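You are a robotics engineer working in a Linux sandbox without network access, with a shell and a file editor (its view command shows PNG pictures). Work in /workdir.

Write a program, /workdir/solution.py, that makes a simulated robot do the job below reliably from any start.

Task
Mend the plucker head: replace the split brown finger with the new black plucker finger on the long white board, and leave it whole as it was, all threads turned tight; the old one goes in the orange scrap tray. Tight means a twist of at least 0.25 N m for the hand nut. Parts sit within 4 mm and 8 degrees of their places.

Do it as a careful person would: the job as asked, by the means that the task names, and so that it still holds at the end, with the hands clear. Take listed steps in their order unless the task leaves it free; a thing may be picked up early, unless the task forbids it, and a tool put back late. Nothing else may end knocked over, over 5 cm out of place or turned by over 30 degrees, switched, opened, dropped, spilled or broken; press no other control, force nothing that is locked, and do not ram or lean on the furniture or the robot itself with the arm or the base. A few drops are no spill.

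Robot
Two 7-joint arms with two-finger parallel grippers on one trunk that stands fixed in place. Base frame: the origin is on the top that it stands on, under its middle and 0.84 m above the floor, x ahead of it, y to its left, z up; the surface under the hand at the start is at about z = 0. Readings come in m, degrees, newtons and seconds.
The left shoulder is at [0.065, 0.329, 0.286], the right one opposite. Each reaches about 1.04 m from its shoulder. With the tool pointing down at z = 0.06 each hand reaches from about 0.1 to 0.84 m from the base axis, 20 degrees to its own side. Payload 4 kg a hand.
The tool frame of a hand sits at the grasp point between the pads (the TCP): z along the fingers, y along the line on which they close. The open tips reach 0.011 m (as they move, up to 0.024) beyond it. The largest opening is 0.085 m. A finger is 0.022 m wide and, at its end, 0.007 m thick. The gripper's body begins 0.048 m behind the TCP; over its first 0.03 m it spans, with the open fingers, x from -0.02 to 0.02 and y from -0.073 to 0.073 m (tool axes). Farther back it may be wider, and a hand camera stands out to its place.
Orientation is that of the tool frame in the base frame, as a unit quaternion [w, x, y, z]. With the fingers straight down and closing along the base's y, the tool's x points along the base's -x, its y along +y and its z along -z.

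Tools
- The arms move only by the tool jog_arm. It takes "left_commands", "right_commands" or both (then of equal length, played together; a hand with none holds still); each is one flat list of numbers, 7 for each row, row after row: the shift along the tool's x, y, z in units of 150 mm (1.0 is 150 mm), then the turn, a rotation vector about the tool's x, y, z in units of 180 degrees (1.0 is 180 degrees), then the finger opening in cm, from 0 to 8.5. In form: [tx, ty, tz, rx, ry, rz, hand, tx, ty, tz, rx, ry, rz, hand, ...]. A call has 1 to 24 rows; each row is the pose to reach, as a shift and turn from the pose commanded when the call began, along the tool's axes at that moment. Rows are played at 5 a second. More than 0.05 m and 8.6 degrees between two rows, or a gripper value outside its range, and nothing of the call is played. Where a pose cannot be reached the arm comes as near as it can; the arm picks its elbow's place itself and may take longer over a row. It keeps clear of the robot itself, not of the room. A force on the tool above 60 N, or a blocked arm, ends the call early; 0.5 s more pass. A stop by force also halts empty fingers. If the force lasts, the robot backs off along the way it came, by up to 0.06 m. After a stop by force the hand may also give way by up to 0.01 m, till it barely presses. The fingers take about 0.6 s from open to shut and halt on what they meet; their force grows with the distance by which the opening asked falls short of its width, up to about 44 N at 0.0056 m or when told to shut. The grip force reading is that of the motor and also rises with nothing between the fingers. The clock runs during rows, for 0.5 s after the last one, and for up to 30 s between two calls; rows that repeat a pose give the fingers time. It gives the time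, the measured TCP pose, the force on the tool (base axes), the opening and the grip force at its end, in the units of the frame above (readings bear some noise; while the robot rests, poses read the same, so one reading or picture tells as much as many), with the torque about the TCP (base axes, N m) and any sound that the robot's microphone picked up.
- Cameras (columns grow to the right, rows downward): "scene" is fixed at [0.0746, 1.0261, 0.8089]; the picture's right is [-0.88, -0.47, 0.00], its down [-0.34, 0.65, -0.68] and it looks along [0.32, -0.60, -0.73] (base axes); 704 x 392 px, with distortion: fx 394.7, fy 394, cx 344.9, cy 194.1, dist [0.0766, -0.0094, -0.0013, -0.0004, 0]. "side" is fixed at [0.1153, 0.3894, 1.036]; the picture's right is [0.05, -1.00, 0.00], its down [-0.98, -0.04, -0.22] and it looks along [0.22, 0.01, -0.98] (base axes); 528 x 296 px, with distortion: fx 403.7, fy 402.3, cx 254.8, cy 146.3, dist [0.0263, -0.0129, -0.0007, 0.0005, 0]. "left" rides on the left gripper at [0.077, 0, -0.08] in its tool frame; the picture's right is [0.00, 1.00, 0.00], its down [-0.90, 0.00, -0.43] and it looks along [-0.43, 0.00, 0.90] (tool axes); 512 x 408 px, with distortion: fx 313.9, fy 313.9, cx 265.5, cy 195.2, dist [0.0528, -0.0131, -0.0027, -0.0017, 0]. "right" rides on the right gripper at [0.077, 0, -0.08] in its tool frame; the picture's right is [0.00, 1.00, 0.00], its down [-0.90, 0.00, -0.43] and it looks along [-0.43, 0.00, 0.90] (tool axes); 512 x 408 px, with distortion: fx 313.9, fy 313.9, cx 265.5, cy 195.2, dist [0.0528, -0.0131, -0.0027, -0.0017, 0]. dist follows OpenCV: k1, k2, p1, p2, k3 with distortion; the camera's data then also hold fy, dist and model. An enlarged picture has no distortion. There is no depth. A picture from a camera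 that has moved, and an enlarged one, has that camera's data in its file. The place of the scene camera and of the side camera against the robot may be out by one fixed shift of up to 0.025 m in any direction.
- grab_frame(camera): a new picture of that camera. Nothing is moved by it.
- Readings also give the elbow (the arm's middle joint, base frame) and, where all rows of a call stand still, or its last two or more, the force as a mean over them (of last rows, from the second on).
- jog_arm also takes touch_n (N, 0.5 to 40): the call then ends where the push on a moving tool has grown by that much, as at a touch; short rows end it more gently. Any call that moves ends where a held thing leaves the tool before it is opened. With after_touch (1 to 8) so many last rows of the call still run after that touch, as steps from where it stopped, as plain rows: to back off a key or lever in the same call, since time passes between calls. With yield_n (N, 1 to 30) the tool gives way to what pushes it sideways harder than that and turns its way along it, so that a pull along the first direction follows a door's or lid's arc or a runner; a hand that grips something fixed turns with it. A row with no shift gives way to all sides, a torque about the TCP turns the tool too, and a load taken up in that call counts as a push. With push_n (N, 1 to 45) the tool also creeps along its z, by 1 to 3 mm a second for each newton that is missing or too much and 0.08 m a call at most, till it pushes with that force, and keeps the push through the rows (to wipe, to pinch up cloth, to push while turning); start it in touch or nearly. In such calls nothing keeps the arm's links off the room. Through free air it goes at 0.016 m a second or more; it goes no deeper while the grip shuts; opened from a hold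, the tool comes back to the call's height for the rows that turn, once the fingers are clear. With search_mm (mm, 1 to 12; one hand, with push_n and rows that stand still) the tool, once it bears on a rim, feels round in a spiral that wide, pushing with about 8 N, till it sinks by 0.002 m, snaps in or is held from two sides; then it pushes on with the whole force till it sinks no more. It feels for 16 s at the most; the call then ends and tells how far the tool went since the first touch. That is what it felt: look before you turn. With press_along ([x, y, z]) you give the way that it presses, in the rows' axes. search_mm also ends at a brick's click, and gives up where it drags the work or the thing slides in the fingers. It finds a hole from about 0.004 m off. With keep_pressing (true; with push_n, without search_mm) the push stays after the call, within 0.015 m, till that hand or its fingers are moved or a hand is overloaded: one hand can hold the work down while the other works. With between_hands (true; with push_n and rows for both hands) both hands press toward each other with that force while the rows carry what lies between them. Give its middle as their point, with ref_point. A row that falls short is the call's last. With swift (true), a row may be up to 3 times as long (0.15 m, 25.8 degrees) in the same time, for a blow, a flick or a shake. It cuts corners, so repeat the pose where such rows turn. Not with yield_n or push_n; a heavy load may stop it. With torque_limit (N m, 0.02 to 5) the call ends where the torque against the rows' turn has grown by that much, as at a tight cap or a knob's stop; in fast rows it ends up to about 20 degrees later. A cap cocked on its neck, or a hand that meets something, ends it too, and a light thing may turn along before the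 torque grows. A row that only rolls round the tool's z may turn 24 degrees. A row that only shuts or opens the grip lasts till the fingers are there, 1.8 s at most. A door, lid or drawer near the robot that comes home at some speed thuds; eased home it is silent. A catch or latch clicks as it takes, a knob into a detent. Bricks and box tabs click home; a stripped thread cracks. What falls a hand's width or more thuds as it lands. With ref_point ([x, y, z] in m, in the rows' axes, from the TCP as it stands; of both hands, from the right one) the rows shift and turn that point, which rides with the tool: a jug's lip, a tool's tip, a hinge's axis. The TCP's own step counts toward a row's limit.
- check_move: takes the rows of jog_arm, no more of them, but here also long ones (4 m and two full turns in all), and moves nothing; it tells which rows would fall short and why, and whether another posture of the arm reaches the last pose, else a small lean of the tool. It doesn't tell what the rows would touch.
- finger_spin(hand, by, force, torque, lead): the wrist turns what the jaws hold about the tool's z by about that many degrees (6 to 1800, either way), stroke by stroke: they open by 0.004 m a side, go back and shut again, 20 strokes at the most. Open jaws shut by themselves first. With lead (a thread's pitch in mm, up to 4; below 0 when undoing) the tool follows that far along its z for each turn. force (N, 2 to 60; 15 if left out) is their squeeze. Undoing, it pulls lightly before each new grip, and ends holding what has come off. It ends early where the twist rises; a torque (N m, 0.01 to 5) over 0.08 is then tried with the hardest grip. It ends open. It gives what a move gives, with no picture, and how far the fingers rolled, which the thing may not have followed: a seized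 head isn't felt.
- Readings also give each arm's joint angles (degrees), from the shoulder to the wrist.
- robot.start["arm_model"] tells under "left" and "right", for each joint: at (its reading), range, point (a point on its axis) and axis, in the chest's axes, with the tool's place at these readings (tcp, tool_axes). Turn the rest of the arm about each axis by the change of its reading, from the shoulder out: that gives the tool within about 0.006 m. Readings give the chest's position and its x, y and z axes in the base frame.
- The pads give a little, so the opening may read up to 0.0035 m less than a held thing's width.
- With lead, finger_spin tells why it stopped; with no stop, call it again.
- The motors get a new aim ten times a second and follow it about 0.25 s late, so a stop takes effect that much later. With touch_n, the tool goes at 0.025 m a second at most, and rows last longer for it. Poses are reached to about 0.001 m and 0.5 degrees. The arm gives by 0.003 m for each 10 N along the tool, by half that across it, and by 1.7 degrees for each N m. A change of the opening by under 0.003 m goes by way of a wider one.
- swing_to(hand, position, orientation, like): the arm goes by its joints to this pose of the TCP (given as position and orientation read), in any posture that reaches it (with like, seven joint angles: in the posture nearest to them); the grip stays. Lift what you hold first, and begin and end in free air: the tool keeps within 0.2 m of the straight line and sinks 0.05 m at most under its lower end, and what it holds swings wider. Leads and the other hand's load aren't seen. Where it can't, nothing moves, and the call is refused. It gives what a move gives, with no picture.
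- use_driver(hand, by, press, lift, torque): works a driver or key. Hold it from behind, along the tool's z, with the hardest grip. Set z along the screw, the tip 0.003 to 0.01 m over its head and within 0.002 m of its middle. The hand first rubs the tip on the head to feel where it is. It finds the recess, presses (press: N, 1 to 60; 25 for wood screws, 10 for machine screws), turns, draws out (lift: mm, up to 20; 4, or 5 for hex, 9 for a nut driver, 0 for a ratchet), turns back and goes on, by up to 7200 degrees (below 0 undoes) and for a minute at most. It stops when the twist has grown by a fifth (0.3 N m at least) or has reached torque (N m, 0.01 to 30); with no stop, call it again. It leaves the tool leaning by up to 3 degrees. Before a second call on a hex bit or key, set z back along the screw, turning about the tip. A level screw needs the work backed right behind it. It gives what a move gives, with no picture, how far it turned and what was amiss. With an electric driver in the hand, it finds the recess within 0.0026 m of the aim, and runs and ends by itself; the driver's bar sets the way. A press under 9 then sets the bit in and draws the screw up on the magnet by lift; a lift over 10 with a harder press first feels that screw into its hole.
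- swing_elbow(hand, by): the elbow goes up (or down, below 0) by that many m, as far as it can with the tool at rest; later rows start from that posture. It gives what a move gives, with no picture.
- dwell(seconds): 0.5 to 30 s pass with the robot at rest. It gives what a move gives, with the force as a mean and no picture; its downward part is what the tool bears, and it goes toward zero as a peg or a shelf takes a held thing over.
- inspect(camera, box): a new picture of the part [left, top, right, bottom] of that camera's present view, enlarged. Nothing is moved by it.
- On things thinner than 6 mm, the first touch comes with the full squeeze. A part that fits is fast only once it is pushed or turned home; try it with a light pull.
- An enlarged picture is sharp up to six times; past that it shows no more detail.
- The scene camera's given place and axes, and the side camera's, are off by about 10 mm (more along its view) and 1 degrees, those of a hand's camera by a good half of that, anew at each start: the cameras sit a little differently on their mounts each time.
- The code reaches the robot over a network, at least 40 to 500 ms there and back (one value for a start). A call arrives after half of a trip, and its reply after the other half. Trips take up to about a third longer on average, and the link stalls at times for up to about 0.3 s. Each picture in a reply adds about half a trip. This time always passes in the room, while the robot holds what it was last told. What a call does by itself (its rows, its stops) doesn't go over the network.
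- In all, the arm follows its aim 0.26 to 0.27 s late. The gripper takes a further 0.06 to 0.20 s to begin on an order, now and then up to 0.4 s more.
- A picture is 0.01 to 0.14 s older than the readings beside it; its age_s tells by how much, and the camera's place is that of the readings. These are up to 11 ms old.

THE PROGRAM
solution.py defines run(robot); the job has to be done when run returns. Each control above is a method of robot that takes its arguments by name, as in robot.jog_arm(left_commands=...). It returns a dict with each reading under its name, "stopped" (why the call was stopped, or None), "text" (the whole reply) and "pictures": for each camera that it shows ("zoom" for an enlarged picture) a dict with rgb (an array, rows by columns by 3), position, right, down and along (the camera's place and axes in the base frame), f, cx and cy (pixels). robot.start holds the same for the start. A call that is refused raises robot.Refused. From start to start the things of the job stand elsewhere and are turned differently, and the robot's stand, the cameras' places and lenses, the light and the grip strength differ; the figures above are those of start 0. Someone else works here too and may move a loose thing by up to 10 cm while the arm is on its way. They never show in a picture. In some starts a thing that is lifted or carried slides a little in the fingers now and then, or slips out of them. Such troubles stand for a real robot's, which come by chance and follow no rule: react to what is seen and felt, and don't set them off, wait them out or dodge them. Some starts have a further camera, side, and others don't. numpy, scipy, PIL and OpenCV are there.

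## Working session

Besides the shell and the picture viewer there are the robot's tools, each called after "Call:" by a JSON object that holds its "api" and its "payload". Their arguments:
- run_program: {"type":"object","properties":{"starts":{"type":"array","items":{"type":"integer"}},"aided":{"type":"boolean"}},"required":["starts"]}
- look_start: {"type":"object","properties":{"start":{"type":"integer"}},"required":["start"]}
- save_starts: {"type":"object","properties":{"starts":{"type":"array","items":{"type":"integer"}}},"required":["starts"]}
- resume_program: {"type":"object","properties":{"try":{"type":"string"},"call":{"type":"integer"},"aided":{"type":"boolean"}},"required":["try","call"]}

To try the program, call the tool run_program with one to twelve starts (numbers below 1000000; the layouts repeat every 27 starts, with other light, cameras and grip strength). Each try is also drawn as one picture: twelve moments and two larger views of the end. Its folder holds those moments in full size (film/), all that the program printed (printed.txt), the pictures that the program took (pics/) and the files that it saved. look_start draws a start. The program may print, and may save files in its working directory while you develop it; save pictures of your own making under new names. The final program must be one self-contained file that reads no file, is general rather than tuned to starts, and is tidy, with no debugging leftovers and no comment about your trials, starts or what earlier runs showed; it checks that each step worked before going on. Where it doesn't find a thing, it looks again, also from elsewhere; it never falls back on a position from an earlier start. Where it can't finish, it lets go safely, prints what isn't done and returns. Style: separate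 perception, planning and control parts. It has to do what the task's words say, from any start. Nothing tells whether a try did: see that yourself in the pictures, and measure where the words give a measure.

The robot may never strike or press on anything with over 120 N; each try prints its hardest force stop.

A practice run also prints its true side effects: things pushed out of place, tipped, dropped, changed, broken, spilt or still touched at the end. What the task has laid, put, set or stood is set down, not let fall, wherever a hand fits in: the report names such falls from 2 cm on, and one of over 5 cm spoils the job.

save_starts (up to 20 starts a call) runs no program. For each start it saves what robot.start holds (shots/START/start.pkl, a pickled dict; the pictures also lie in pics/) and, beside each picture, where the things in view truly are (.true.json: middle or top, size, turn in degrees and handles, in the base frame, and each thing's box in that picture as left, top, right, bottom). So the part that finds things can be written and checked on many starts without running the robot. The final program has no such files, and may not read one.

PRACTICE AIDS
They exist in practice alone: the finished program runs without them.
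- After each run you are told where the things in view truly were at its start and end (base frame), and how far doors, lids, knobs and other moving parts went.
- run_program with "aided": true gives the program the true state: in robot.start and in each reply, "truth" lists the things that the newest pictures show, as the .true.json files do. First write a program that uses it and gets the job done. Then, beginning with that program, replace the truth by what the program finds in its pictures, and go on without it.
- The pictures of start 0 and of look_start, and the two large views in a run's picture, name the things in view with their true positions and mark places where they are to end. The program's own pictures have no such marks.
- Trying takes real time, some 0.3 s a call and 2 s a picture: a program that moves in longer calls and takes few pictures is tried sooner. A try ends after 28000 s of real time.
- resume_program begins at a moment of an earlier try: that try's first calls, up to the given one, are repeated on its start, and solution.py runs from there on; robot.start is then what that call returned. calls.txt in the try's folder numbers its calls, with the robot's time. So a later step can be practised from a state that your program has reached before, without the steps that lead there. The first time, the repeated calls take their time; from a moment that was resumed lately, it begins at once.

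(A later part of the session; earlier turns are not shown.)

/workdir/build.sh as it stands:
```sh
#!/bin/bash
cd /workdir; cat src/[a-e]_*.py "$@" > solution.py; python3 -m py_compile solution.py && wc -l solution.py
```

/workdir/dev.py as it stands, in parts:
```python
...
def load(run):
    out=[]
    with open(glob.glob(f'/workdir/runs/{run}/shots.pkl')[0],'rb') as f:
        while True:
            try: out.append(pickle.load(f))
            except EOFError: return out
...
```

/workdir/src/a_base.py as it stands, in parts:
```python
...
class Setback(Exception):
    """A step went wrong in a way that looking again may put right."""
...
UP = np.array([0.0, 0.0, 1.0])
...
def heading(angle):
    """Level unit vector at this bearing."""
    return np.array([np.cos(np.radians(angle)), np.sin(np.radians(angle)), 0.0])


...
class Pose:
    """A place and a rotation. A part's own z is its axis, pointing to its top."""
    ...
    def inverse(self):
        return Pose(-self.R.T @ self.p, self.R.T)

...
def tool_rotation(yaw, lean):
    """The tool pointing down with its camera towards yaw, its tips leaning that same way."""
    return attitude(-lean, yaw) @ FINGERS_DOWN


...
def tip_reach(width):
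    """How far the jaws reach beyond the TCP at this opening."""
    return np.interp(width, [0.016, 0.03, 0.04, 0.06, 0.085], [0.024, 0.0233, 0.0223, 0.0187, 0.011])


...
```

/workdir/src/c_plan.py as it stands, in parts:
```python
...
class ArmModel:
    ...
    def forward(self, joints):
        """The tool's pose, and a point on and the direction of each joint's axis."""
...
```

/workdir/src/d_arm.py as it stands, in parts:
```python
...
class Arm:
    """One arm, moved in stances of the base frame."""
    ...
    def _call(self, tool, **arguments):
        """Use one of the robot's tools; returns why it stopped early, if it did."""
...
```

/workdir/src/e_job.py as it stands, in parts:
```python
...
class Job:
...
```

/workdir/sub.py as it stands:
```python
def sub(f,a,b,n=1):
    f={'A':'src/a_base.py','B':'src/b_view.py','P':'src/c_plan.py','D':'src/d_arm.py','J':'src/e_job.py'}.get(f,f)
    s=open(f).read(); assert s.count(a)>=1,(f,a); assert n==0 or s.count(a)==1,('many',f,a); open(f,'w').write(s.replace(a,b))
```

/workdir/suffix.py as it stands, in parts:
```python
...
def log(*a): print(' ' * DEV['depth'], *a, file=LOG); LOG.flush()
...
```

```bash
cd /workdir; for s in 92 119 146 153 126; do echo == $s; grep 'grasping .*new finger.*\]  *(\|> grasp new\|check_grip new\|^  SETBACK\|> release\|> recover\|> move_part' runs/028_start$s/log.txt | grep -v '> None' | sed 's/\[<.*\.\.[0-9]*\]/[..]/' | cut -c1-150 | head -48; done
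```

```text
== 92
 > move_part new finger aside
  = grasping  new finger [..] 180 -> READY [ 529.2  167.4   29.7   -0.6  -32.  -181.2] (0.6s)
  > grasp new finger READY [ 529.2  167.4   29.7   -0.6  -32.  -181.2]
   = check_grip new finger <[ 5.1  0.  21. ] t50.1>180 s-0> v23 -> <[ 4.6  0.2 20.2] t50.1>180 s-0> (0.2s)
  SETBACK stopped (left hand): the arm was blocked; the commanded pose is now the measured one
 > recover
   = check_grip new finger <[ 4.6  0.2 20.2] t50.1>180 s-0> v24 -> <[ 4.9  0.2 19.7] t50.1>180 s-0> (0.1s)
    = check_grip new finger <[ 4.9  0.2 19.7] t50.1>180 s-0> v25 -> <[ 5.1  0.2 19.1] t50.1>180 s-0> (0.1s)
   > release
 > move_part new finger aside
  = grasping  new finger [..] 180 -> READY [327.3 538.8  49.4  19.5   3.7 149.9] (0.7s)
  > grasp new finger READY [327.3 538.8  49.4  19.5   3.7 149.9]
  SETBACK the jaws did not close on the new finger as they should
 > recover
 > move_part new finger aside
  = grasping  new finger [..] 180 -> [325.8 537.3  48.2  19.1   5.1 -25.9] (0.3s)
  > grasp new finger [325.8 537.3  48.2  19.1   5.1 -25.9]
  SETBACK the jaws did not close on the new finger as they should
 > recover
 > move_part new finger aside
  = grasping  new finger [..] 180 -> [335.  551.4  47.4  22.9   4.8 142.1] (0.3s)
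  > grasp new finger [335.  551.4  47.4  22.9   4.8 142.1]
  SETBACK the new finger slipped out of the jaws
 > recover
 > move_part new finger aside
  = grasping  new finger [..] 180 -> [320.5 552.5  46.2  26.6   6.7 137.9] (0.3s)
  > grasp new finger [320.5 552.5  46.2  26.6   6.7 137.9]
   = check_grip new finger <[ 5.1  0.  26.7] t104.9>180 s-134> v113 -> <[ 3.4 -0.1 27.7] t104.9>180 s-134> (0.1s)
    = check_grip new finger <[ 3.4 -0.1 27.7] t104.9>180 s-134> v114 -> <[ 3.4 -0.3 27.7] t104.9>180 s-134> (0.1s)
   > release
 > move_part new finger aside
  = grasping  new finger [<[330.  100.   50.9] t0.0>0 s158>, <[290.   90.   50.9] t0.0>0 s158>, <[220.  100.   50.9] t0.0>0 s158>] 60 -> [259.4 138.5 
  > grasp new finger [259.4 138.5  39.9  45.5 -27.2  59.1]
   = check_grip new finger <[ 4.9  0.  29.5] t134.7>180 s-180> v126 -> <[ 2.1 -0.1 30.6] t134.7>180 s-180> (0.1s)
    = check_grip new finger <[ 2.1 -0.1 30.6] t134.7>180 s-180> v127 -> <[ 2.3 -0.1 30.4] t134.7>180 s-180> (0.0s)
   > release
 > move_part hand nut aside
   > release
 > move_part finger plate aside
   > release
 > move_part split finger in its place
   > release
 > move_part new finger in its place
  = grasping  new finger [<[307.2 356.7  65.9] t0.0>0 s158>] 35 -> [328.  100.1  68.7   0.   -0.  -25.2] (0.4s)
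  > grasp new finger [328.  100.1  68.7   0.   -0.  -25.2]
   = check_grip new finger <[-0.   0.  20.2] t179.7>-103 s-30> v172 -> <[-0.2 -0.5 19. ] t179.7>-103 s-30> (0.1s)
    = check_grip new finger <[-0.2 -0.5 19. ] t179.7>-103 s-30> v173 -> <[-0.1 -0.5 19.5] t179.7>-103 s-30> (0.1s)
  > release
== 119
 > move_part new finger aside
  = grasping  new finger [..] 180 -> [ 529.5  167.4   30.1   -0.7  -32.  -181.3] (0.9s)
  > grasp new finger [ 529.5  167.4   30.1   -0.7  -32.  -181.3]
   = check_grip new finger <[ 4.6  0.  21.2] t50.2>-180 s-0> v14 -> <[ 6.1 -0.5 20.5] t50.2>-180 s-0> (0.1s)
  SETBACK stopped (left hand): the arm was blocked; the commanded pose is now the measured one
 > recover
   = check_grip new finger <[ 6.1 -0.5 20.5] t50.2>-180 s-0> v15 -> <[ 5.9 -0.5 21. ] t50.2>-180 s-0> (0.2s)
    = check_grip new finger <[ 5.9 -0.5 21. ] t50.2>-180 s-0> v16 -> <[ 5.7 -0.6 21.4] t50.2>-180 s-0> (0.1s)
   > release
 > move_part new finger aside
  = grasping  new finger [..] 180 -> [345.1 540.6  44.5  16.9  -1.  148.1] (0.2s)
  > grasp new finger [345.1 540.6  44.5  16.9  -1.  148.1]
   = check_grip new finger <[ 6.4  0.  21.5] t90.0>180 s-90> v28 -> <[ 6.9 -0.3 20.7] t90.0>180 s-90> (0.1s)
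    = check_grip new finger <[ 6.9 -0.3 20.7] t90.0>180 s-90> v29 -> <[ 7.  -0.4 20.4] t90.0>180 s-90> (0.1s)
   > release
 > move_part new finger aside
  = grasping  new finger [..] 60 -> [260.6 113.9  39.9  53.    1.4  91.5] (0.3s)
  > grasp new finger [260.6 113.9  39.9  53.    1.4  91.5]
   = check_grip new finger <[ 4.   0.  30.1] t135.1>180 s180> v41 -> <[ 3.5 -0.5 31.2] t135.1>180 s180> (0.1s)
  SETBACK the new finger slipped out of the jaws
 > recover
 > move_part hand nut aside
   > release
 > move_part finger plate aside
   > release
 > move_part split finger in its place
   > release
 > move_part new finger in its place
  = grasping  new finger [<[307.5 356.   64.9] t0.0>0 s158>] 35 -> [323.6  92.   69.8   0.   -0.  -29.2] (0.3s)
  > grasp new finger [323.6  92.   69.8   0.   -0.  -29.2]
   = check_grip new finger <[-0.7  0.  20.1] t179.8>-60 s-30> v88 -> <[-0.9 -0.9 21.5] t179.8>-60 s-30> (0.1s)
    = check_grip new finger <[-0.9 -0.9 21.5] t179.8>-60 s-30> v89 -> <[-0.8 -1.  21.4] t179.8>-60 s-30> (0.0s)
  > release
 > move_part finger plate in its place
  > release
 > move_part hand nut in its place
 > recover
== 146
 > move_part new finger aside
  = grasping  new finger [..] 180 -> [ 530.8  166.6   28.5   -0.7  -32.  -181.2] (1.7s)
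  > grasp new finger [ 530.8  166.6   28.5   -0.7  -32.  -181.2]
  SETBACK stopped (left hand): the arm was blocked; the commanded pose is now the measured one
 > recover
    = check_grip new finger <[ 5.   0.  18.5] t50.2>179 s-1> v16 -> <[ 6.5  0.  16.2] t50.2>179 s-1> (0.1s)
   > release
 > move_part new finger aside
  = grasping  new finger [..] 180 -> [329.6 537.1  49.   19.5   3.7 149.9] (0.4s)
  > grasp new finger [329.6 537.1  49.   19.5   3.7 149.9]
  SETBACK the new finger is not where it was
 > recover
 > move_part new finger aside
  = grasping  new finger [..] 180 -> [249.7 597.5  47.2  29.4  11.8  82.6] (0.3s)
  > grasp new finger [249.7 597.5  47.2  29.4  11.8  82.6]
   = check_grip new finger <[ 5.   0.  27.1] t110.0>-180 s142> v41 -> <[ 2.8  0.2 29.1] t110.0>-180 s142> (0.2s)
    = check_grip new finger <[ 2.8  0.2 29.1] t110.0>-180 s142> v42 -> <[ 2.3  0.3 29.9] t110.0>-180 s142> (0.1s)
  SETBACK the new finger slipped out of the jaws
 > recover
  SETBACK the arm fell short
 > recover
 > move_part new finger aside
  = grasping  new finger [..] 60 -> [350.6 554.9  41.3 -46.8 -24.8 -62.1] (0.2s)
  > grasp new finger [350.6 554.9  41.3 -46.8 -24.8 -62.1]
   = check_grip new finger <[ 4.1  0.  18.3] t134.9>180 s-180> v72 -> <[-5.1  0.1 24.9] t134.9>180 s-180> (0.2s)
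  SETBACK the new finger slipped out of the jaws
 > recover
 > move_part new finger aside
  = grasping  new finger [..] 60 -> [323.4 557.2  43.7 -41.9 -32.4 -52.3] (0.3s)
  > grasp new finger [323.4 557.2  43.7 -41.9 -32.4 -52.3]
   = check_grip new finger <[ 4.7  0.  18.7] t134.9>-180 s180> v84 -> <[ 0.1  0.6 13.1] t134.9>-180 s180> (0.1s)
    = check_grip new finger <[ 0.1  0.6 13.1] t134.9>-180 s180> v85 -> <[ 0.2  1.1 12.7] t134.9>-180 s180> (0.1s)
   > release
 > move_part hand nut aside
   > release
 > move_part finger plate aside
   > release
 > move_part split finger in its place
   > release
 > move_part new finger in its place
  = grasping  new finger [<[307.7 355.7  65.7] t0.0>0 s157>] 35 -> [279.1 446.3  70.4   0.   -0.   29.7] (0.3s)
  > grasp new finger [279.1 446.3  70.4   0.   -0.   29.7]
   = check_grip new finger <[ 0.3  0.  20.5] t179.7>150 s30> v130 -> <[-0.4  0.4 22. ] t179.7>150 s30> (0.1s)
    = check_grip new finger <[-0.4  0.4 22. ] t179.7>150 s30> v131 -> <[-0.6  0.4 22.3] t179.7>150 s30> (0.0s)
  > release
 > move_part finger plate in its place
  > release
 > move_part hand nut in its place
== 153
 > move_part new finger aside
  = grasping  new finger [..] 180 -> [ 530.7  180.8   27.4    7.1  -31.2 -167.1] (0.4s)
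  > grasp new finger [ 530.7  180.8   27.4    7.1  -31.2 -167.1]
   = check_grip new finger <[ 5.1  0.  21.4] t49.8>-180 s0> v14 -> <[ 2.9  0.2 18.4] t49.8>-180 s0> (0.1s)
  SETBACK stopped (left hand): the arm was blocked; the commanded pose is now the measured one
 > recover
   = check_grip new finger <[ 2.9  0.2 18.4] t49.8>-180 s0> v15 -> <[13.6  0.  10.9] t49.8>-180 s0> (0.2s)
 > move_part new finger aside
  = grasping  new finger [..] 180 -> [250.1 549.8  45.7  -6.7 -26.6  19.8] (0.3s)
  > grasp new finger [250.1 549.8  45.7  -6.7 -26.6  19.8]
   = check_grip new finger <[ 6.2  0.  26.3] t105.1>-180 s-133> v29 -> <[ 6.5  0.2 27.8] t105.1>-180 s-133> (0.1s)
  SETBACK the new finger slipped out of the jaws
 > recover
 > move_part new finger aside
  = grasping  new finger [..] 60 -> [339.6 583.2  38.  -28.2 -44.9 -32.1] (0.6s)
  > grasp new finger [339.6 583.2  38.  -28.2 -44.9 -32.1]
   = check_grip new finger <[ 4.6  0.  30. ] t135.1>180 s-180> v43 -> <[ 5.7  0.2 32.6] t135.1>180 s-180> (0.2s)
    = check_grip new finger <[ 5.7  0.2 32.6] t135.1>180 s-180> v44 -> <[ 9.4  0.2 36.4] t135.1>180 s-180> (0.2s)
   > release
 > move_part hand nut aside
   > release
 > move_part finger plate aside
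   > release
 > move_part split finger in its place
   > release
 > move_part new finger in its place
  = grasping  new finger [<[307.2 355.6  63.9] t0.0>0 s158>] 35 -> [299.  191.7  66.9   0.   -0.  -31.9] (0.3s)
  > grasp new finger [299.  191.7  66.9   0.   -0.  -31.9]
   = check_grip new finger <[-0.3  0.  20.7] t179.9>-16 s-30> v89 -> <[-0.4  0.3 20.2] t179.9>-16 s-30> (0.1s)
    = check_grip new finger <[-0.4  0.3 20.2] t179.9>-16 s-30> v90 -> <[ 0.1  0.4 18.8] t179.9>-16 s-30> (0.1s)
  > release
 > move_part finger plate in its place
  > release
 > move_part hand nut in its place
  SETBACK the hand met something on its way down to the hand nut
 > recover
 > move_part hand nut in its place
  SETBACK the hand met something on its way down to the hand nut
 > recover
 > move_part hand nut in its place
  SETBACK the hand met something on its way down to the hand nut
 > recover
 > move_part hand nut in its place
 > recover
== 126
 > move_part new finger aside
  = grasping  new finger [..] 180 -> [ 532.3  182.    28.1    7.5  -31.1 -166.5] (0.6s)
  > grasp new finger [ 532.3  182.    28.1    7.5  -31.1 -166.5]
  SETBACK the hand met something on its way down to the new finger
 > recover
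 > move_part new finger aside
  = grasping  new finger [..] 180 -> [532.6 181.6  28.1   7.4 -31.1  13.3] (0.5s)
  > grasp new finger [532.6 181.6  28.1   7.4 -31.1  13.3]
   = check_grip new finger <[-5.   0.  19.2] t50.1>-0 s180> v23 -> <[-3.2 -0.1 17. ] t50.1>-0 s180> (0.1s)
  SETBACK there is no way to set the new finger down
 > recover
   = check_grip new finger <[-3.2 -0.1 17. ] t50.1>-0 s180> v24 -> <[-5.2 -0.1 16.9] t50.1>-0 s180> (0.2s)
    = check_grip new finger <[-5.2 -0.1 16.9] t50.1>-0 s180> v25 -> <[-6.9 -0.1 19.2] t50.1>-0 s180> (0.1s)
   > release
 > move_part new finger aside
  = grasping  new finger [..] 180 -> [321.7 539.3  47.6  22.    7.8 149.8] (0.3s)
  > grasp new finger [321.7 539.3  47.6  22.    7.8 149.8]
  SETBACK the new finger slipped out of the jaws
 > recover
 > move_part new finger aside
  = grasping  new finger [..] 180 -> [331.6 552.1  49.2  26.5   6.9 138.4] (0.4s)
  > grasp new finger [331.6 552.1  49.2  26.5   6.9 138.4]
  SETBACK the jaws did not close on the new finger as they should
 > recover
 > move_part new finger aside
  = grasping  new finger [..] 180 -> [337.5 559.7  46.4  26.9   5.3 -44.9] (0.3s)
  > grasp new finger [337.5 559.7  46.4  26.9   5.3 -44.9]
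   = check_grip new finger <[-6.   0.  26.5] t104.8>0 s47> v61 -> <[-8.6 -0.2 28.2] t104.8>0 s47> (0.1s)
    = check_grip new finger <[-8.6 -0.2 28.2] t104.8>0 s47> v62 -> <[-8.9 -0.4 28.7] t104.8>0 s47> (0.1s)
   > release
 > move_part new finger aside
  = grasping  new finger [<[330.  100.   50.1] t0.0>0 s157>, <[230.   80.   50.1] t0.0>0 s157>, <[280.   80.   50.1] t0.0>0 s157>] 60 -> [256.7 134.7 
  > grasp new finger [256.7 134.7  38.7  45.3 -27.4  58.8]
   = check_grip new finger <[ 4.8  0.  28.8] t134.8>180 s-180> v74 -> <[ 4.3  0.5 29.4] t134.8>180 s-180> (0.3s)
    = check_grip new finger <[ 4.3  0.5 29.4] t134.8>180 s-180> v75 -> <[ 4.1  0.6 29.5] t134.8>180 s-180> (0.1s)
   > release
 > move_part hand nut aside
   > release
 > move_part finger plate aside
   > release
 > move_part split finger in its place
   > release
 > move_part new finger in its place
  = grasping  new finger [<[307.1 356.   65.1] t0.0>0 s157>] 35 -> [329.1 101.2  69.4   0.   -0.  -42.7] (0.3s)
  > grasp new finger [329.1 101.2  69.4   0.   -0.  -42.7]
   = check_grip new finger <[ 0.3  0.  20.5] t180.0>0 s-45> v120 -> <[-0.5 -0.2 21.6] t180.0>-16 s-45> (0.1s)
    = check_grip new finger <[-0.5 -0.2 21.6] t180.0>-16 s-45> v121 -> <[-0.6 -0.2 21.7] t180.0>112 s-45> (0.0s)
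  > release
```

```bash
cd /workdir; cat > tmp/exp2.py <<'E'
_swing0 = Arm.swing
def swing(self, goal):
    log('SWING', self.joints.round(), '->', goal.round(), self.load and self.load.name)
    count = max(1, int(np.ceil(np.abs(goal - self.joints).max() / 35))) if self.load else 1
    for joints in np.linspace(self.joints, goal, count + 1)[1:]:
        _swing0(self, joints)
Arm.swing = swing
_rel0 = Job.release
def release(self):
    _rel0(self); raise Enough
Job.release = release
DEV_SETBACKS = 0
E
./build.sh suffix.py tmp/exp2.py
```

```text
1727 solution.py
```

Call:
{"api": "run_program", "payload": {"starts": [119], "aided": true}}

```text
start 119: the program ran to its end; ended at 129 s after 49 calls; force stops 0; side effects: none; picture: runs/030_start119/film.png
truly, at the start (base frame, m): black plucker finger middle [0.396, 0.267, 0.064], turned -90.0 degrees; black plucker finger middle [0.433, 0.304, 0.064], turned -90.0 degrees; black plucker finger middle [0.433, 0.356, 0.064], turned -90.0 degrees; black plucker finger middle [0.396, 0.393, 0.064], turned -90.0 degrees; black plucker finger middle [0.344, 0.393, 0.064], turned -90.0 degrees; black plucker finger middle [0.537, 0.167, 0.01], turned -99.0 degrees; black plucker finger middle [0.307, 0.304, 0.064], turned -90.0 degrees; black plucker finger middle [0.344, 0.267, 0.064], turned -90.0 degrees; finger plate middle [0.37, 0.33, 0.069], turned -90.0 degrees; hand nut middle [0.37, 0.33, 0.1], turned -90.0 degrees; split brown finger middle [0.307, 0.356, 0.064], turned -90.0 degrees; plucker scrap top [0.34, 0.77, 0.018], turned -90.0 degrees; food box middle [0.58, 0.0, 0.52], turned -90.0 degrees; spray bottle trigger middle [0.613, 0.07, 0.225], turned to -0.0 degrees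 (shut 0.0, open 20.0); spice jar middle [0.58, 0.37, 0.54], turned -90.0 degrees; lid middle [0.58, 0.0, 0.549], turned -90.0 degrees
truly, at the end (base frame, m): black plucker finger middle [0.396, 0.267, 0.064], turned -90.0 degrees; black plucker finger middle [0.433, 0.304, 0.064], turned -90.0 degrees; black plucker finger middle [0.433, 0.356, 0.064], turned -90.0 degrees; black plucker finger middle [0.396, 0.393, 0.064], turned -90.0 degrees; black plucker finger middle [0.344, 0.393, 0.064], turned -90.0 degrees; black plucker finger middle [0.27, 0.551, 0.024], turned 22.0 degrees; black plucker finger middle [0.307, 0.304, 0.064], turned -90.0 degrees; black plucker finger middle [0.344, 0.267, 0.064], turned -90.0 degrees; finger plate middle [0.37, 0.33, 0.069], turned -90.0 degrees; hand nut middle [0.37, 0.33, 0.1], turned -90.0 degrees; split brown finger middle [0.307, 0.356, 0.064], turned -90.0 degrees; plucker scrap top [0.34, 0.77, 0.018], turned -90.0 degrees; long white board middle [0.33, 0.47, 0.014], turned -90.0 degrees; orange scrap tray middle [0.34, 0.77, 0.032], turned -90.0 degrees; plucker hub middle [0.37, 0.33, 0.061], turned -90.0 degrees; steel pan middle [0.32, -0.27, 0.05], turned -90.0 degrees
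truly, parts that move: spray bottle trigger turns from 0 (shut) to 20 (open) degrees: -0 at the start, -0 to -0 on the way, -0 at the end
Putting the new finger aside.
ENOUGH
```

```bash
cd /workdir; grep -v 'LOOK\|TRUE\|= find' runs/030_start119/log.txt | cut -c1-200 | tail -32
```

```text
 > locate new finger
  #26 jog_arm 3  t 70.9 [472.8 133.2 112.3  -6.7 -18.8 -19.4] w 0.0852 F [-0.3, 0.1, 0.0] J [ 41  26  19 122 -25  15  17] 
  #28 jog_arm 3  t 73.2 [473.2 229.2 114.3  -6.5 -18.9 -19.4] w 0.0852 F [-0.3, 0.1, -0.8] J [ 17  22   7 127 -26  12  33] 
 > move_part new finger aside
  = grasping  new finger [<[280.  200.   49.2] t0.0>0 s158>, <[300.  160.   49.2] t0.0>0 s158>, <[250.  170.   49.2] t0.0>0 s158> ..8] 60 -> None (0.2s)
  = grasping  new finger [<[310.  550.   24.7] t98.0>150 s-30>, <[340.  550.   24.7] t98.0>150 s-30>, <[310.  550.   24.7] t98.0>120 s-60> ..30] 180 -> [ 531.3  166.8   27.4   -0.7  -32.  -181.2] (0.4
  > grasp new finger [ 531.3  166.8   27.4   -0.7  -32.  -181.2]
   #30 jog_arm 1  t 86.2 [473.2 229.2 114.2  -6.5 -18.9 -19.4] w 0.0272 F [0.9, 0.0, 0.5] J [ 17  22   7 127 -26  12  32] 
   #31 jog_arm 24  t 91.9 [ 531.2  166.7   70.3   -0.4  -31.8 -181.2] w 0.0272 F [-0.2, -0.3, 0.3] J [ 53  39  36 126  40 -12 110] 
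   #33 jog_arm 11 {'touch_n': 3} t 95.5 [ 531.6  167.4   27.2   -0.5  -31.8 -181.1] w 0.0272 F [-0.5, 0.3, -0.3] J [ 55  48  39 127  35 -20 111] 
   #34 jog_arm 1  t 97.0 [ 531.7  167.3   27.5   -0.5  -31.8 -181.1] w 0.017 F [0.2, 0.3, 1.4] J [ 55  48  39 127  35 -20 111] 
  > lift 0.0080
   #35 jog_arm 3 {'touch_n': 10} t 98.5 [ 531.2  167.3   34.8   -0.5  -31.8 -181.1] w 0.017 F [-0.2, 1.1, 0.2] J [ 55  46  39 127  36 -19 111] 
   #36 jog_arm 2  t 99.8 [ 530.9  167.5   85.1   -0.6  -31.9 -181.3] w 0.017 F [0.6, 0.1, 0.1] J [ 53  36  35 126  42  -9 110] 
   = check_grip new finger <[ 5.   0.  18.1] t50.2>-180 s-0> v14 -> <[ 6.7 -0.4 16.5] t50.2>-180 s-0> (0.1s)
  > set_down [<[310.  550.   24.7] t98.0>150 s-30>, <[340.  550.   24.7] t98.0>150 s-30>, <[310.  550.   24.7] t98.0>120 s-60> ..30]
   > bring [<[310.  550.   24.7] t98.0>150 s-30>, <[340.  550.   24.7] t98.0>150 s-30>, <[310.  550.   24.7] t98.0>120 s-60> ..30]
    > get_ready 
     #38 jog_arm 2  t 102.7 [ 530.8  166.5  137.8   -0.6  -31.9 -181.2] w 0.017 F [0.1, -0.6, 0.0] J [ 44  26  23 123  46   5 110] 
     #39 jog_arm 3  t 104.9 [ 474.5  165.5  221.    -0.6  -31.9 -181.2] w 0.0166 F [-0.7, 0.9, 0.0] J [ 41  10  10 124  38  23 117] 
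     SWING [ 41.  10.  10. 124.  38.  23. 117.] -> [-14. -12.   0. 130.   0.  40.   0.] new finger
     #40 swing_to   t 107.5 [ 464.2  254.6  233.3    4.2  -28.7 -130.8] w 0.0166 F [0.2, 0.1, -0.7] J [ 30   4  10 126  28  27  88] 
     #41 swing_to   t 110.0 [435.2 324.2 243.6   6.4 -25.  -81.4] w 0.0166 F [0.1, -0.2, -0.8] J [ 24  -1  16 127  20  32  58] 
     #42 swing_to   t 112.6 [396.5 372.3 253.6   6.5 -22.1 -33.3] w 0.0166 F [0.1, -0.3, -0.2] J [  2  -6   4 128  10  36  28] 
     #43 swing_to   t 115.2 [357.5 400.3 262.6   5.4 -21.6  13.6] w 0.0166 F [-0.8, -0.1, 0.0] J [-11 -12   2 130   1  40  -1] 
    #44 jog_arm 13  t 118.8 [272.6 546.8 263.3  27.2  16.3 -59.7] w 0.0166 F [0.4, 1.2, -0.5] J [-10   6   5 118  32  68  60] 
    #45 jog_arm 5  t 121.4 [270.5 548.6  96.3  27.6  16.1 -60.2] w 0.0166 F [-0.3, 0.1, -0.3] J [-10  28   7 133  48  38  33] 
    = check_grip new finger <[ 6.7 -0.4 16.5] t50.2>-180 s-0> v15 -> <[ 8.5 -0.4 15.6] t50.2>-180 s-0> (0.1s)
   #47 jog_arm 20 {'touch_n': 3} t 126.3 [270.7 548.7  41.1  27.7  16.  -60.2] w 0.0166 F [0.3, 0.5, 0.0] J [ -6  39  12 134  57  28  20] stopped in row 16 (left hand): the force on the tool changed b
   > release
    #48 jog_arm 1  t 127.6 [270.7 548.7  41.1  27.6  16.1 -60.2] w 0.0271 F [1.2, -0.6, -0.4] J [ -6  39  12 134  57  28  20] 
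    #49 jog_arm 2  t 129.0 [270.4 548.3  83.2  27.6  15.9 -60.2] w 0.0276 F [0.9, -0.6, -1.2] J [ -9  31   8 133  50  36  30] 
```

```bash
cd /workdir; python3 - <<'E'
from sub import sub
sub('D','''    def swing(self, joints):
        tool = self.model.forward(joints)[0]
        x, y, z, w = Rotation.from_matrix(tool.R).as_quat().tolist()
        stopped = self._call("swing_to", hand=self.side, position=tool.p.tolist(), orientation=[w, x, y, z],
                             like=joints.tolist())
        if stopped:
            raise Setback(stopped)
''','''    def swing(self, goal):
        """Turn the joints evenly to the goal, in hops so short that the arm takes no way of its own."""
        hops = int(np.ceil(np.abs(goal - self.joints).max() / (35 if self.load else 55)))
        for joints in np.linspace(self.joints, goal, hops + 1)[1:]:
            tool = self.model.forward(joints)[0]
            x, y, z, w = Rotation.from_matrix(tool.R).as_quat().tolist()
            stopped = self._call("swing_to", hand=self.side, position=tool.p.tolist(), orientation=[w, x, y, z],
                                 like=joints.tolist())
            if stopped:
                raise Setback(stopped)
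''')
sub('A','''        """Poses of the part in the tool frame, the most natural first."""
        most = min(slant, self.slant)
        for pinch, angle, back in product(self.pinches, sorted(range(-most, most + 1, 5), key=abs), self.backs):
            turn = tool_rotation(0, angle)
            if pinch >= 0 or abs(angle) >= 75:    # its foot can only be taken from the side
                yield Pose(pinch * UP - back * turn[:, 2], turn).inverse()
''','''        """Poses of the part in the tool frame: the firm ones first, and of those the most natural."""
        most = min(slant, self.slant)
        angles = sorted(range(-most, most + 1, 5), key=abs)
        for firm, pinch, angle, back in product((True, False), self.pinches, angles, self.backs):
            turn = tool_rotation(0, angle)
            bite = np.abs(turn[2]) @ [PAD_WIDTH / 2, 0, 0][::-1] + abs(turn[2, 0]) * (tip_reach(self.width) - back)
            if bite > 0.0015 and (bite > 0.0045) == firm and (pinch >= 0 or abs(angle) >= 75):
                yield Pose(pinch * UP - back * turn[:, 2], turn).inverse()
''')
E
grep -n "0.011" src/*.py
```

```text
src/a_base.py:231:    return np.interp(width, [0.016, 0.03, 0.04, 0.06, 0.085], [0.024, 0.0233, 0.0223, 0.0187, 0.011])
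src/a_base.py:237:    lofts = [((tip, 0.011, half, half + 0.0075), (tip - 0.038, 0.011, half, half + 0.0075)),
src/c_plan.py:7:JAW_GAP = 0.011             # how much wider than a part the jaws open
```

```bash
cd /workdir; python3 - <<'E'
from sub import sub
sub('A','''            turn = tool_rotation(0, angle)
            bite = np.abs(turn[2]) @ [PAD_WIDTH / 2, 0, 0][::-1] + abs(turn[2, 0]) * (tip_reach(self.width) - back)
            if bite > 0.0015 and (bite > 0.0045) == firm and (pinch >= 0 or abs(angle) >= 75):
                yield Pose(pinch * UP - back * turn[:, 2], turn).inverse()
''','''            bite = np.abs(heading(angle)) @ [PAD_WIDTH / 2, tip_reach(self.width) - back, 0]    # past the axis
            fits = pinch >= 0 or abs(angle) >= 75    # its foot can only be taken from the side
            if fits and bite > 0.0015 and (bite > 0.0045) == firm:
                turn = tool_rotation(0, angle)
                yield Pose(pinch * UP - back * turn[:, 2], turn).inverse()
''')
sub('A','''BOARD_THICKNESS = 0.014
''','''BOARD_THICKNESS = 0.014
PAD_WIDTH = 0.022
''')
sub('A','''    half, tip = width / 2, tip_reach(width)
    lofts = [((tip, 0.011, half, half + 0.0075), (tip - 0.038, 0.011, half, half + 0.0075)),''','''    half, tip, pad = width / 2, tip_reach(width), PAD_WIDTH / 2
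    lofts = [((tip, pad, half, half + 0.0075), (tip - 0.038, pad, half, half + 0.0075)),''')
E
grep -v 'LOOK\|TRUE\|= find' runs/028_start153/log.txt | cut -c1-200 | awk '/move_part hand nut in its place/{f=1} f' | grep -v 'swing_to\|get_ready' | head -90
```

```text
 > move_part hand nut in its place
  = grasping  hand nut [<[370.2 329.9 103.4] t0.0>0 s158>] 0 -> [344.9 123.6  38.6   0.   -0.  -30.1] (0.3s)
  > grasp hand nut [344.9 123.6  38.6   0.   -0.  -30.1]
   #400 jog_arm 1  t 1009.9 [363.8 174.3 155.7  -4.5  -6.1 -36. ] w 0.0525 F [0.0, 0.3, -0.7] J [  8  14 -20 125   6  35   3] 
   #401 jog_arm 3  t 1012.2 [345.3 123.6  75.5   0.1  -0.1 -30.1] w 0.0525 F [-0.2, -0.2, 0.2] J [ 26  29 -13 122  13  30 -19] 
   #403 jog_arm 10 {'touch_n': 3} t 1015.7 [343.  123.6  48.3   0.2  -0.3 -30.3] w 0.0525 F [-0.4, -0.5, 1.2] J [ 28  32 -11 124  15  25 -21] stopped in row 9 (left hand): the force on the tool change
   SETBACK the hand met something on its way down to the hand nut
  SETBACK the hand met something on its way down to the hand nut
 > recover
  #404 jog_arm 1  t 1017.9 [343.  123.7  47.1   0.1  -0.1 -30.3] w 0.0633 F [-0.8, -0.4, -0.1] J [ 28  32 -11 124  15  25 -21] 
   #405 jog_arm 3  t 1019.6 [341.5 123.2 137.9   0.1  -0.3 -30.3] w 0.0633 F [-0.7, -0.1, 0.0] J [ 23  21 -17 118   9  42 -15] 
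   #406 jog_arm 3  t 1021.1 [311.6 123.8 220.6   0.   -0.4 -30.2] w 0.0633 F [-0.1, 0.1, 0.5] J [ 23   9 -19 114   4  57 -14] 
 > take_stock
  > look_over_bench
   #408 jog_arm 1  t 1024.9 [366.5 328.5 263.    0.1 -22.   -0.1] w 0.0852 F [0.5, -0.4, -0.1] J [  1 -12   1 130   1  40  -1] 
   #409 jog_arm 6  t 1027.2 [319.9 130.2 261.7  -5.4 -23.4 -13.1] w 0.0852 F [-0.3, 0.3, -0.5] J [  8  -8 -37 126  12  40 -41] 
   #411 jog_arm 6  t 1030.2 [317.2 331.7 262.   -0.6 -24.    0. ] w 0.0852 F [0.7, 0.2, 0.6] J [  6 -22   5 137   2  41  -2] 
   #413 jog_arm 6  t 1033.2 [325.4 523.  263.7   5.9 -23.2  13.6] w 0.0852 F [-0.8, 1.0, 0.0] J [  5 -13  44 129  -2  39  28] 
   #415 jog_arm 6  t 1036.6 [322.9 730.  262.3   8.7 -22.2  21.1] w 0.0852 F [0.2, -0.1, -0.1] J [-21  22  64 105 -48  60  83] 
  > check_head
   #418 jog_arm 3  t 1044.3 [360.8 265.9 221.4   0.2  -8.    0.1] w 0.0852 F [1.3, -0.5, -0.1] J [  4   1 -10 123   3  48 -16] 
   #420 jog_arm 4  t 1047.0 [361.3 394.2 225.1  -0.1  -8.1   0.6] w 0.0852 F [-0.4, -0.4, 0.3] J [-11   0   4 123  -3  48  16] 
   = odd_sockets [v119, v120] <[370.3 330.1  13.9] t0.0>0 s157> True -> [] (0.0s)
 > locate hand nut
  #422 jog_arm 10  t 1051.4 [298.7  89.6 148.9  -4.6  -6.4 -36.3] w 0.0852 F [-0.2, 0.3, 0.0] J [ 28  14 -22 126  13  33 -23] 
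  #424 jog_arm 4  t 1054.0 [359.9 176.8 155.3  -4.9  -6.5 -36.2] w 0.0852 F [0.2, 0.9, 0.0] J [  7  13 -22 126   6  34   4] 
 > move_part hand nut in its place
  = grasping  hand nut [<[370.3 330.1 103.4] t0.0>0 s157>] 0 -> [344.4 123.5  37.7   0.   -0.  -59.5] (0.3s)
  > grasp hand nut [344.4 123.5  37.7   0.   -0.  -59.5]
   #426 jog_arm 1  t 1056.6 [359.6 176.3 155.   -4.8  -6.5 -36.2] w 0.0526 F [0.6, -0.8, 0.8] J [  7  13 -21 126   7  34   3] 
   #427 jog_arm 4  t 1058.3 [347.1 122.5  72.2   0.    0.3 -59.5] w 0.0526 F [0.8, 0.1, 0.0] J [ 20  30 -21 122  20  31   4] 
   #428 jog_arm 1  t 1059.5 [343.9 124.   73.2   0.    0.3 -59.5] w 0.0526 F [-0.1, 0.4, -0.1] J [ 20  30 -21 122  20  31   4] 
   #429 jog_arm 1  t 1060.7 [343.9 124.   73.1   0.    0.3 -59.5] w 0.0526 F [0.6, 0.4, 0.2] J [ 20  30 -21 122  20  31   4] 
   #430 jog_arm 1  t 1061.9 [345.4 123.9  72.1  -0.2  -0.6 -59.5] w 0.0526 F [0.3, 0.2, 0.1] J [ 21  30 -20 123  20  30   3] 
   #432 jog_arm 9 {'touch_n': 3} t 1065.3 [343.7 122.9  48.2  -0.2  -0.6 -59.6] w 0.0526 F [0.0, -0.6, 1.5] J [ 23  33 -17 124  23  26   1] stopped in row 9 (left hand): the force on the tool changed 
   SETBACK the hand met something on its way down to the hand nut
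  SETBACK the hand met something on its way down to the hand nut
 > recover
  #433 jog_arm 1  t 1066.7 [343.9 124.4  48.3  -0.2  -0.6 -59.5] w 0.0643 F [0.1, 0.1, 0.0] J [ 23  33 -17 124  23  26   1] 
   #434 jog_arm 3  t 1068.2 [345.7 121.4 140.1  -0.1  -0.7 -59.5] w 0.0643 F [0.2, 0.6, -0.6] J [ 16  22 -26 118  14  43   9] 
   #435 jog_arm 3  t 1069.8 [311.5 124.4 221.3  -0.1  -0.7 -59.5] w 0.0643 F [-0.2, -0.1, 0.4] J [ 14  10 -30 114   6  56  13] 
 > take_stock
  > look_over_bench
   #437 jog_arm 1  t 1073.9 [366.6 329.3 262.9  -0.  -22.   -0.2] w 0.0853 F [-0.4, 0.4, 0.9] J [ -2 -12  -1 130  -1  40   1] 
   #438 jog_arm 6  t 1076.1 [325.3 134.  264.   -5.5 -23.5 -13.1] w 0.0853 F [-0.3, 0.4, 0.5] J [  4  -8 -38 126  10  40 -37] 
   #440 jog_arm 6  t 1079.0 [317.6 325.9 258.7  -0.4 -23.8   0.2] w 0.0853 F [0.2, 0.6, 0.6] J [  4 -21   2 137   2  40  -3] 
   #442 jog_arm 6  t 1081.9 [319.2 524.3 263.6   6.  -23.5  13.3] w 0.0853 F [0.2, 1.0, -0.1] J [  4 -14  44 129  -1  39  29] 
   #444 jog_arm 6  t 1085.3 [323.  728.9 260.8   8.9 -22.3  21.2] w 0.0853 F [-0.1, 0.6, -0.6] J [-20  23  65 106 -48  61  83] 
  > check_head
   #447 jog_arm 3  t 1093.1 [360.9 267.6 223.5   0.5  -7.9   0.5] w 0.0853 F [-0.9, -0.1, -0.6] J [  3   1 -11 123   4  48 -17] 
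   #449 jog_arm 4  t 1095.8 [360.8 396.5 222.3  -0.2  -8.1   0.2] w 0.0853 F [0.4, 0.4, -0.3] J [-11   1   4 124  -3  48  17] 
   = odd_sockets [v128, v129] <[370.2 329.6  13.9] t0.0>0 s157> True -> [] (0.0s)
 > locate hand nut
  #451 jog_arm 10  t 1100.3 [301.3  84.5 149.9  -4.6  -6.4 -36.3] w 0.0853 F [0.2, -0.4, 0.6] J [ 28  15 -22 125  14  34 -24] 
  #453 jog_arm 4  t 1103.0 [359.8 177.3 151.1  -4.8  -6.4 -36.2] w 0.0853 F [0.9, -0.8, 0.4] J [  7  14 -22 127   7  33   3] 
 > move_part hand nut in its place
  = grasping  hand nut [<[370.2 329.6 103.4] t0.0>0 s157>] 0 -> [344.7 123.4  38.8   0.   -0.  -12. ] (0.2s)
  > grasp hand nut [344.7 123.4  38.8   0.   -0.  -12. ]
   #455 jog_arm 1  t 1105.7 [359.8 177.3 151.1  -4.7  -6.5 -36.3] w 0.0523 F [0.2, 0.0, 0.0] J [  7  14 -22 127   7  33   2] 
   #456 jog_arm 4  t 1107.5 [344.8 123.9  73.3   0.1   0.1 -11.9] w 0.0523 F [1.0, -0.5, -1.0] J [ 28  29 -10 122  10  30 -33] 
   #458 jog_arm 9 {'touch_n': 3} t 1111.0 [343.7 123.5  48.5   0.1  -0.1 -12.2] w 0.0523 F [0.4, -0.5, 0.3] J [ 30  32  -8 124  11  25 -34] stopped in row 9 (left hand): the force on the tool changed 
   SETBACK the hand met something on its way down to the hand nut
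  SETBACK the hand met something on its way down to the hand nut
 > recover
  #459 jog_arm 1  t 1112.3 [343.6 123.5  48.5   0.1  -0.1 -12.2] w 0.0632 F [0.3, 0.9, 0.1] J [ 30  32  -8 124  11  25 -34] 
   #460 jog_arm 3  t 1113.9 [346.5 124.9 141.4  -0.   -0.2 -12.2] w 0.0632 F [-0.1, 0.3, 0.2] J [ 26  20 -12 118   6  42 -30] 
   #461 jog_arm 3  t 1115.6 [309.3 123.2 220.6   0.1  -0.2 -12.2] w 0.0632 F [-1.8, -0.4, -0.5] J [ 27   9 -14 115   3  57 -30] 
 > take_stock
  > look_over_bench
   #463 jog_arm 1  t 1119.9 [366.5 328.9 262.3   0.1 -21.9  -0. ] w 0.0853 F [0.0, 0.2, 0.4] J [  2 -12   2 130   1  40  -1] 
   #464 jog_arm 6  t 1122.1 [320.9 134.6 261.   -5.5 -23.7 -13.2] w 0.0853 F [0.2, -0.2, 0.7] J [  8  -8 -36 127  12  40 -39] 
   #466 jog_arm 6  t 1125.0 [318.9 327.  261.7  -0.5 -23.5  -0.2] w 0.0853 F [-0.4, -0.5, 0.7] J [  4 -21   3 136   2  41  -2] 
   #468 jog_arm 6  t 1127.9 [319.8 525.2 265.5   6.  -23.7  13.5] w 0.0853 F [0.6, 0.1, -0.6] J [  4 -14  44 129  -2  39  29] 
   #470 jog_arm 6  t 1131.9 [326.7 724.5 260.    8.7 -22.1  21.3] w 0.0853 F [0.4, -0.6, -0.3] J [-20  22  63 106 -47  59  81] 
  > check_head
   #473 jog_arm 3  t 1140.3 [359.6 267.1 224.6   0.4  -8.4   0.2] w 0.0853 F [-0.3, -0.3, -0.3] J [  3   1 -11 123   3  48 -16] 
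   #475 jog_arm 4  t 1142.9 [361.  392.1 221.9  -0.2  -8.1   0.2] w 0.0853 F [1.0, -0.1, 0.0] J [-11   1   3 124  -3  48  16] 
   = odd_sockets [v137, v138] <[370.2 329.5  13.9] t0.0>0 s158> True -> [] (0.0s)
 > locate hand nut
  #477 jog_arm 10  t 1147.9 [297.9  90.1 154.   -4.6  -6.2 -36.4] w 0.0853 F [0.7, 0.1, -0.6] J [ 27  14 -22 126  12  34 -22] 
  #479 jog_arm 4  t 1150.5 [364.2 174.5 149.8  -4.7  -6.1 -36.4] w 0.0853 F [0.0, -0.7, 0.1] J [  8  15 -21 126   7  33   3] 
 > move_part hand nut in its place
  = grasping  hand nut [<[370.2 329.5 103.4] t0.0>0 s158>] 0 -> [344.3 123.9  38.1   0.   -0.  -75.5] (0.2s)
  > grasp hand nut [344.3 123.9  38.1   0.   -0.  -75.5]
   #481 jog_arm 1  t 1154.0 [362.9 174.  149.8  -5.1  -6.3 -36.4] w 0.0522 F [0.1, 0.1, 1.0] J [  8  14 -21 126   7  33   3] 
   #482 jog_arm 6  t 1156.2 [344.5 126.5  73.3   0.4  -0.2 -75.4] w 0.0522 F [-0.2, -0.7, -0.8] J [ 18  30 -24 122  24  32  16] 
   #483 jog_arm 1  t 1157.3 [344.  124.1  74.2   0.    0.3 -75.3] w 0.0522 F [1.1, -0.6, 0.8] J [ 18  31 -24 122  23  32  16] 
   #484 jog_arm 1  t 1158.5 [344.1 124.4  72.9  -0.2  -0.1 -75.8] w 0.0522 F [0.6, -0.5, -1.2] J [ 17  31 -24 122  24  31  17] 
   #486 jog_arm 9 {'touch_n': 3} t 1162.0 [345.4 123.9  38.5  -0.3  -0.  -75.8] w 0.0522 F [-0.2, 0.4, -0.5] J [ 21  35 -20 124  27  25  14] 
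   #487 jog_arm 1  t 1163.2 [345.1 123.4  38.5   0.1   0.2 -75.3] w 0.0522 F [0.8, -0.6, -0.9] J [ 21  35 -20 123  27  26  13] 
```

```bash
cd /workdir; grep -n 'LOOK\|TRUE\|= find_part hand' runs/028_start153/log.txt | awk -F'#' '1' | grep -A8 '#39[5-9]\|#402' | head -30 | cut -c1-220; cat show.py | head -30
```

```text
648:   #395 LOOK 111
650:     TRUE [([0.37, 0.33, 0.061], 0, -90.0)]
653:     TRUE [([0.369, 0.33, 0.069], 0, -90.0)] match [np.float64(0.96)]
656:  #397 LOOK 112
658:  #399 LOOK 113
659:  = find_part hand nut [v112, v113] <[345.1 123.4  30.2] t0.0>0 s-1> 0.6200 -> [<[344.9 123.6  28.6] t0.0>0 s-0>] (0.1s)
660:    TRUE [([0.345, 0.124, 0.025], 0, 63.0)] match [np.float64(0.96)]
666:   #402 LOOK 114
681:   #410 LOOK 115
683:   #412 LOOK 116
685:   #414 LOOK 117
687:   #416 LOOK 118
693:   #419 LOOK 119
695:   #421 LOOK 120
697:     TRUE [([0.37, 0.33, 0.061], 0, -90.0)]
700:     TRUE [([0.369, 0.33, 0.069], 0, -90.0)] match [np.float64(0.97)]
exec(open('dev.py').read())
# show.py run i,j,k [run i,j ...] ; flags: -c classes
args=[a for a in sys.argv[1:] if a[0]!='-']; ims=[]
for run,idx in zip(args[::2],args[1::2]):
    S=load(run)
    for i in map(int,idx.split(',')):
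        v=views_of(S,[i])[0]; b=bench_of(S[i]); it=[(pcs(s,p),(0,255,0)) for s,p in b.things()] if '-n' not in sys.argv else []
        if S[i]['load'] and '-n' not in sys.argv: it.append((pcs(BYNAME[S[i]['load']],v.tool@Pose(*S[i]['grip'])),(255,255,0)))
        im=draw(v,it); cv2.putText(im,f'{run} {i}',(4,14),0,0.45,(255,0,255),1); ims.append(im)
        if '-c' in sys.argv: ims.append(classimg(v))
sheet(ims,min(4,len(ims)) if len(ims)!=6 and len(ims)!=9 else 3)
```

```bash
cd /workdir; python3 show.py -n 028_start153 112,113,114
```

```text
(no output)
```

View /workdir/tmp/a.png

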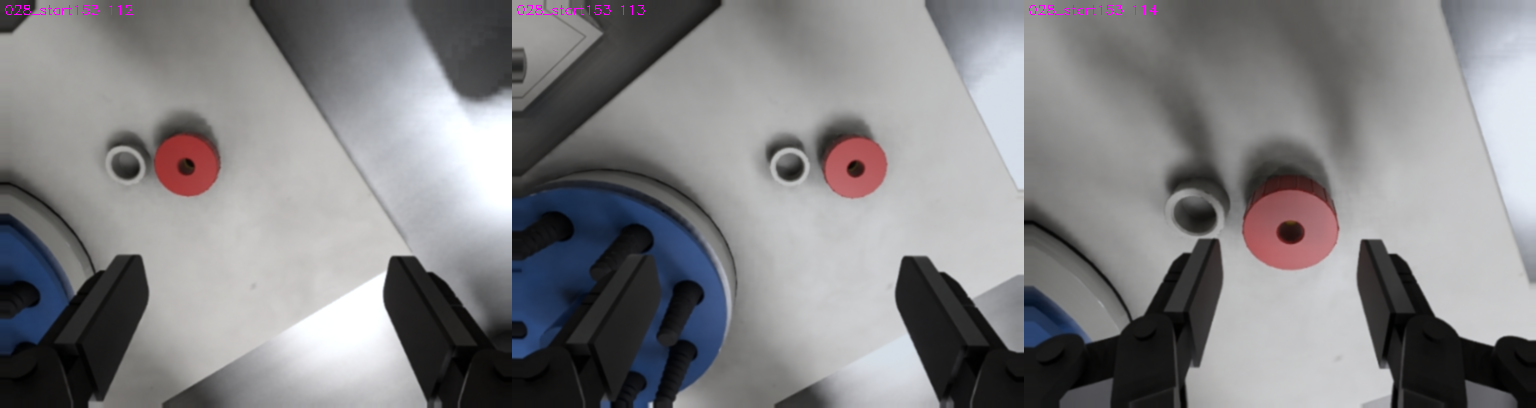

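```bash
cd /workdir; python3 - <<'E'
exec(open('dev.py').read())
S=load('028_start153')
names={}
for d in S:
    for t in d['truth'] or []:
        names.setdefault(t['name'],[]).append((d['n'],t.get('centre')))
for k,v in names.items(): print(k,len(v),v[0],v[-1])
E
python3 show.py -n 028_start153 0,1,2,3,46,47,48,49
```

```text
black plucker finger 1200 (0, [0.396, 0.267, 0.064]) (149, [0.344, 0.267, 0.063])
finger plate 150 (0, [0.37, 0.33, 0.069]) (149, [0.369, 0.33, 0.069])
hand nut 150 (0, [0.37, 0.33, 0.1]) (149, [0.37, 0.33, 0.1])
split brown finger 150 (0, [0.307, 0.356, 0.064]) (149, [0.328, 0.768, 0.029])
plucker scrap 150 (0, None) (149, None)
steel pan 143 (0, [0.32, -0.27, 0.05]) (149, [0.32, -0.27, 0.05])
plucker hub 118 (0, [0.37, 0.33, 0.061]) (149, [0.37, 0.33, 0.061])
tomato 99 (0, [0.27, -0.27, 0.029]) (148, [0.27, -0.27, 0.029])
lemon 44 (0, [0.27, -0.36, 0.032]) (147, [0.27, -0.36, 0.032])
long white board 93 (1, [0.33, 0.47, 0.014]) (149, [0.33, 0.47, 0.014])
orange scrap tray 35 (3, [0.34, 0.77, 0.032]) (147, [0.341, 0.77, 0.032])
plucker head leaflet 36 (4, [0.605, 0.42, 0.133]) (149, [0.609, 0.423, 0.133])
spray bottle 8 (9, [0.65, 0.07, 0.135]) (23, [0.65, 0.07, 0.135])
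measuring jug 22 (9, [0.51, -0.07, 0.073]) (142, [0.51, -0.07, 0.073])
utensil crock 2 (77, [0.62, 0.73, 0.08]) (84, [0.62, 0.73, 0.08])
```

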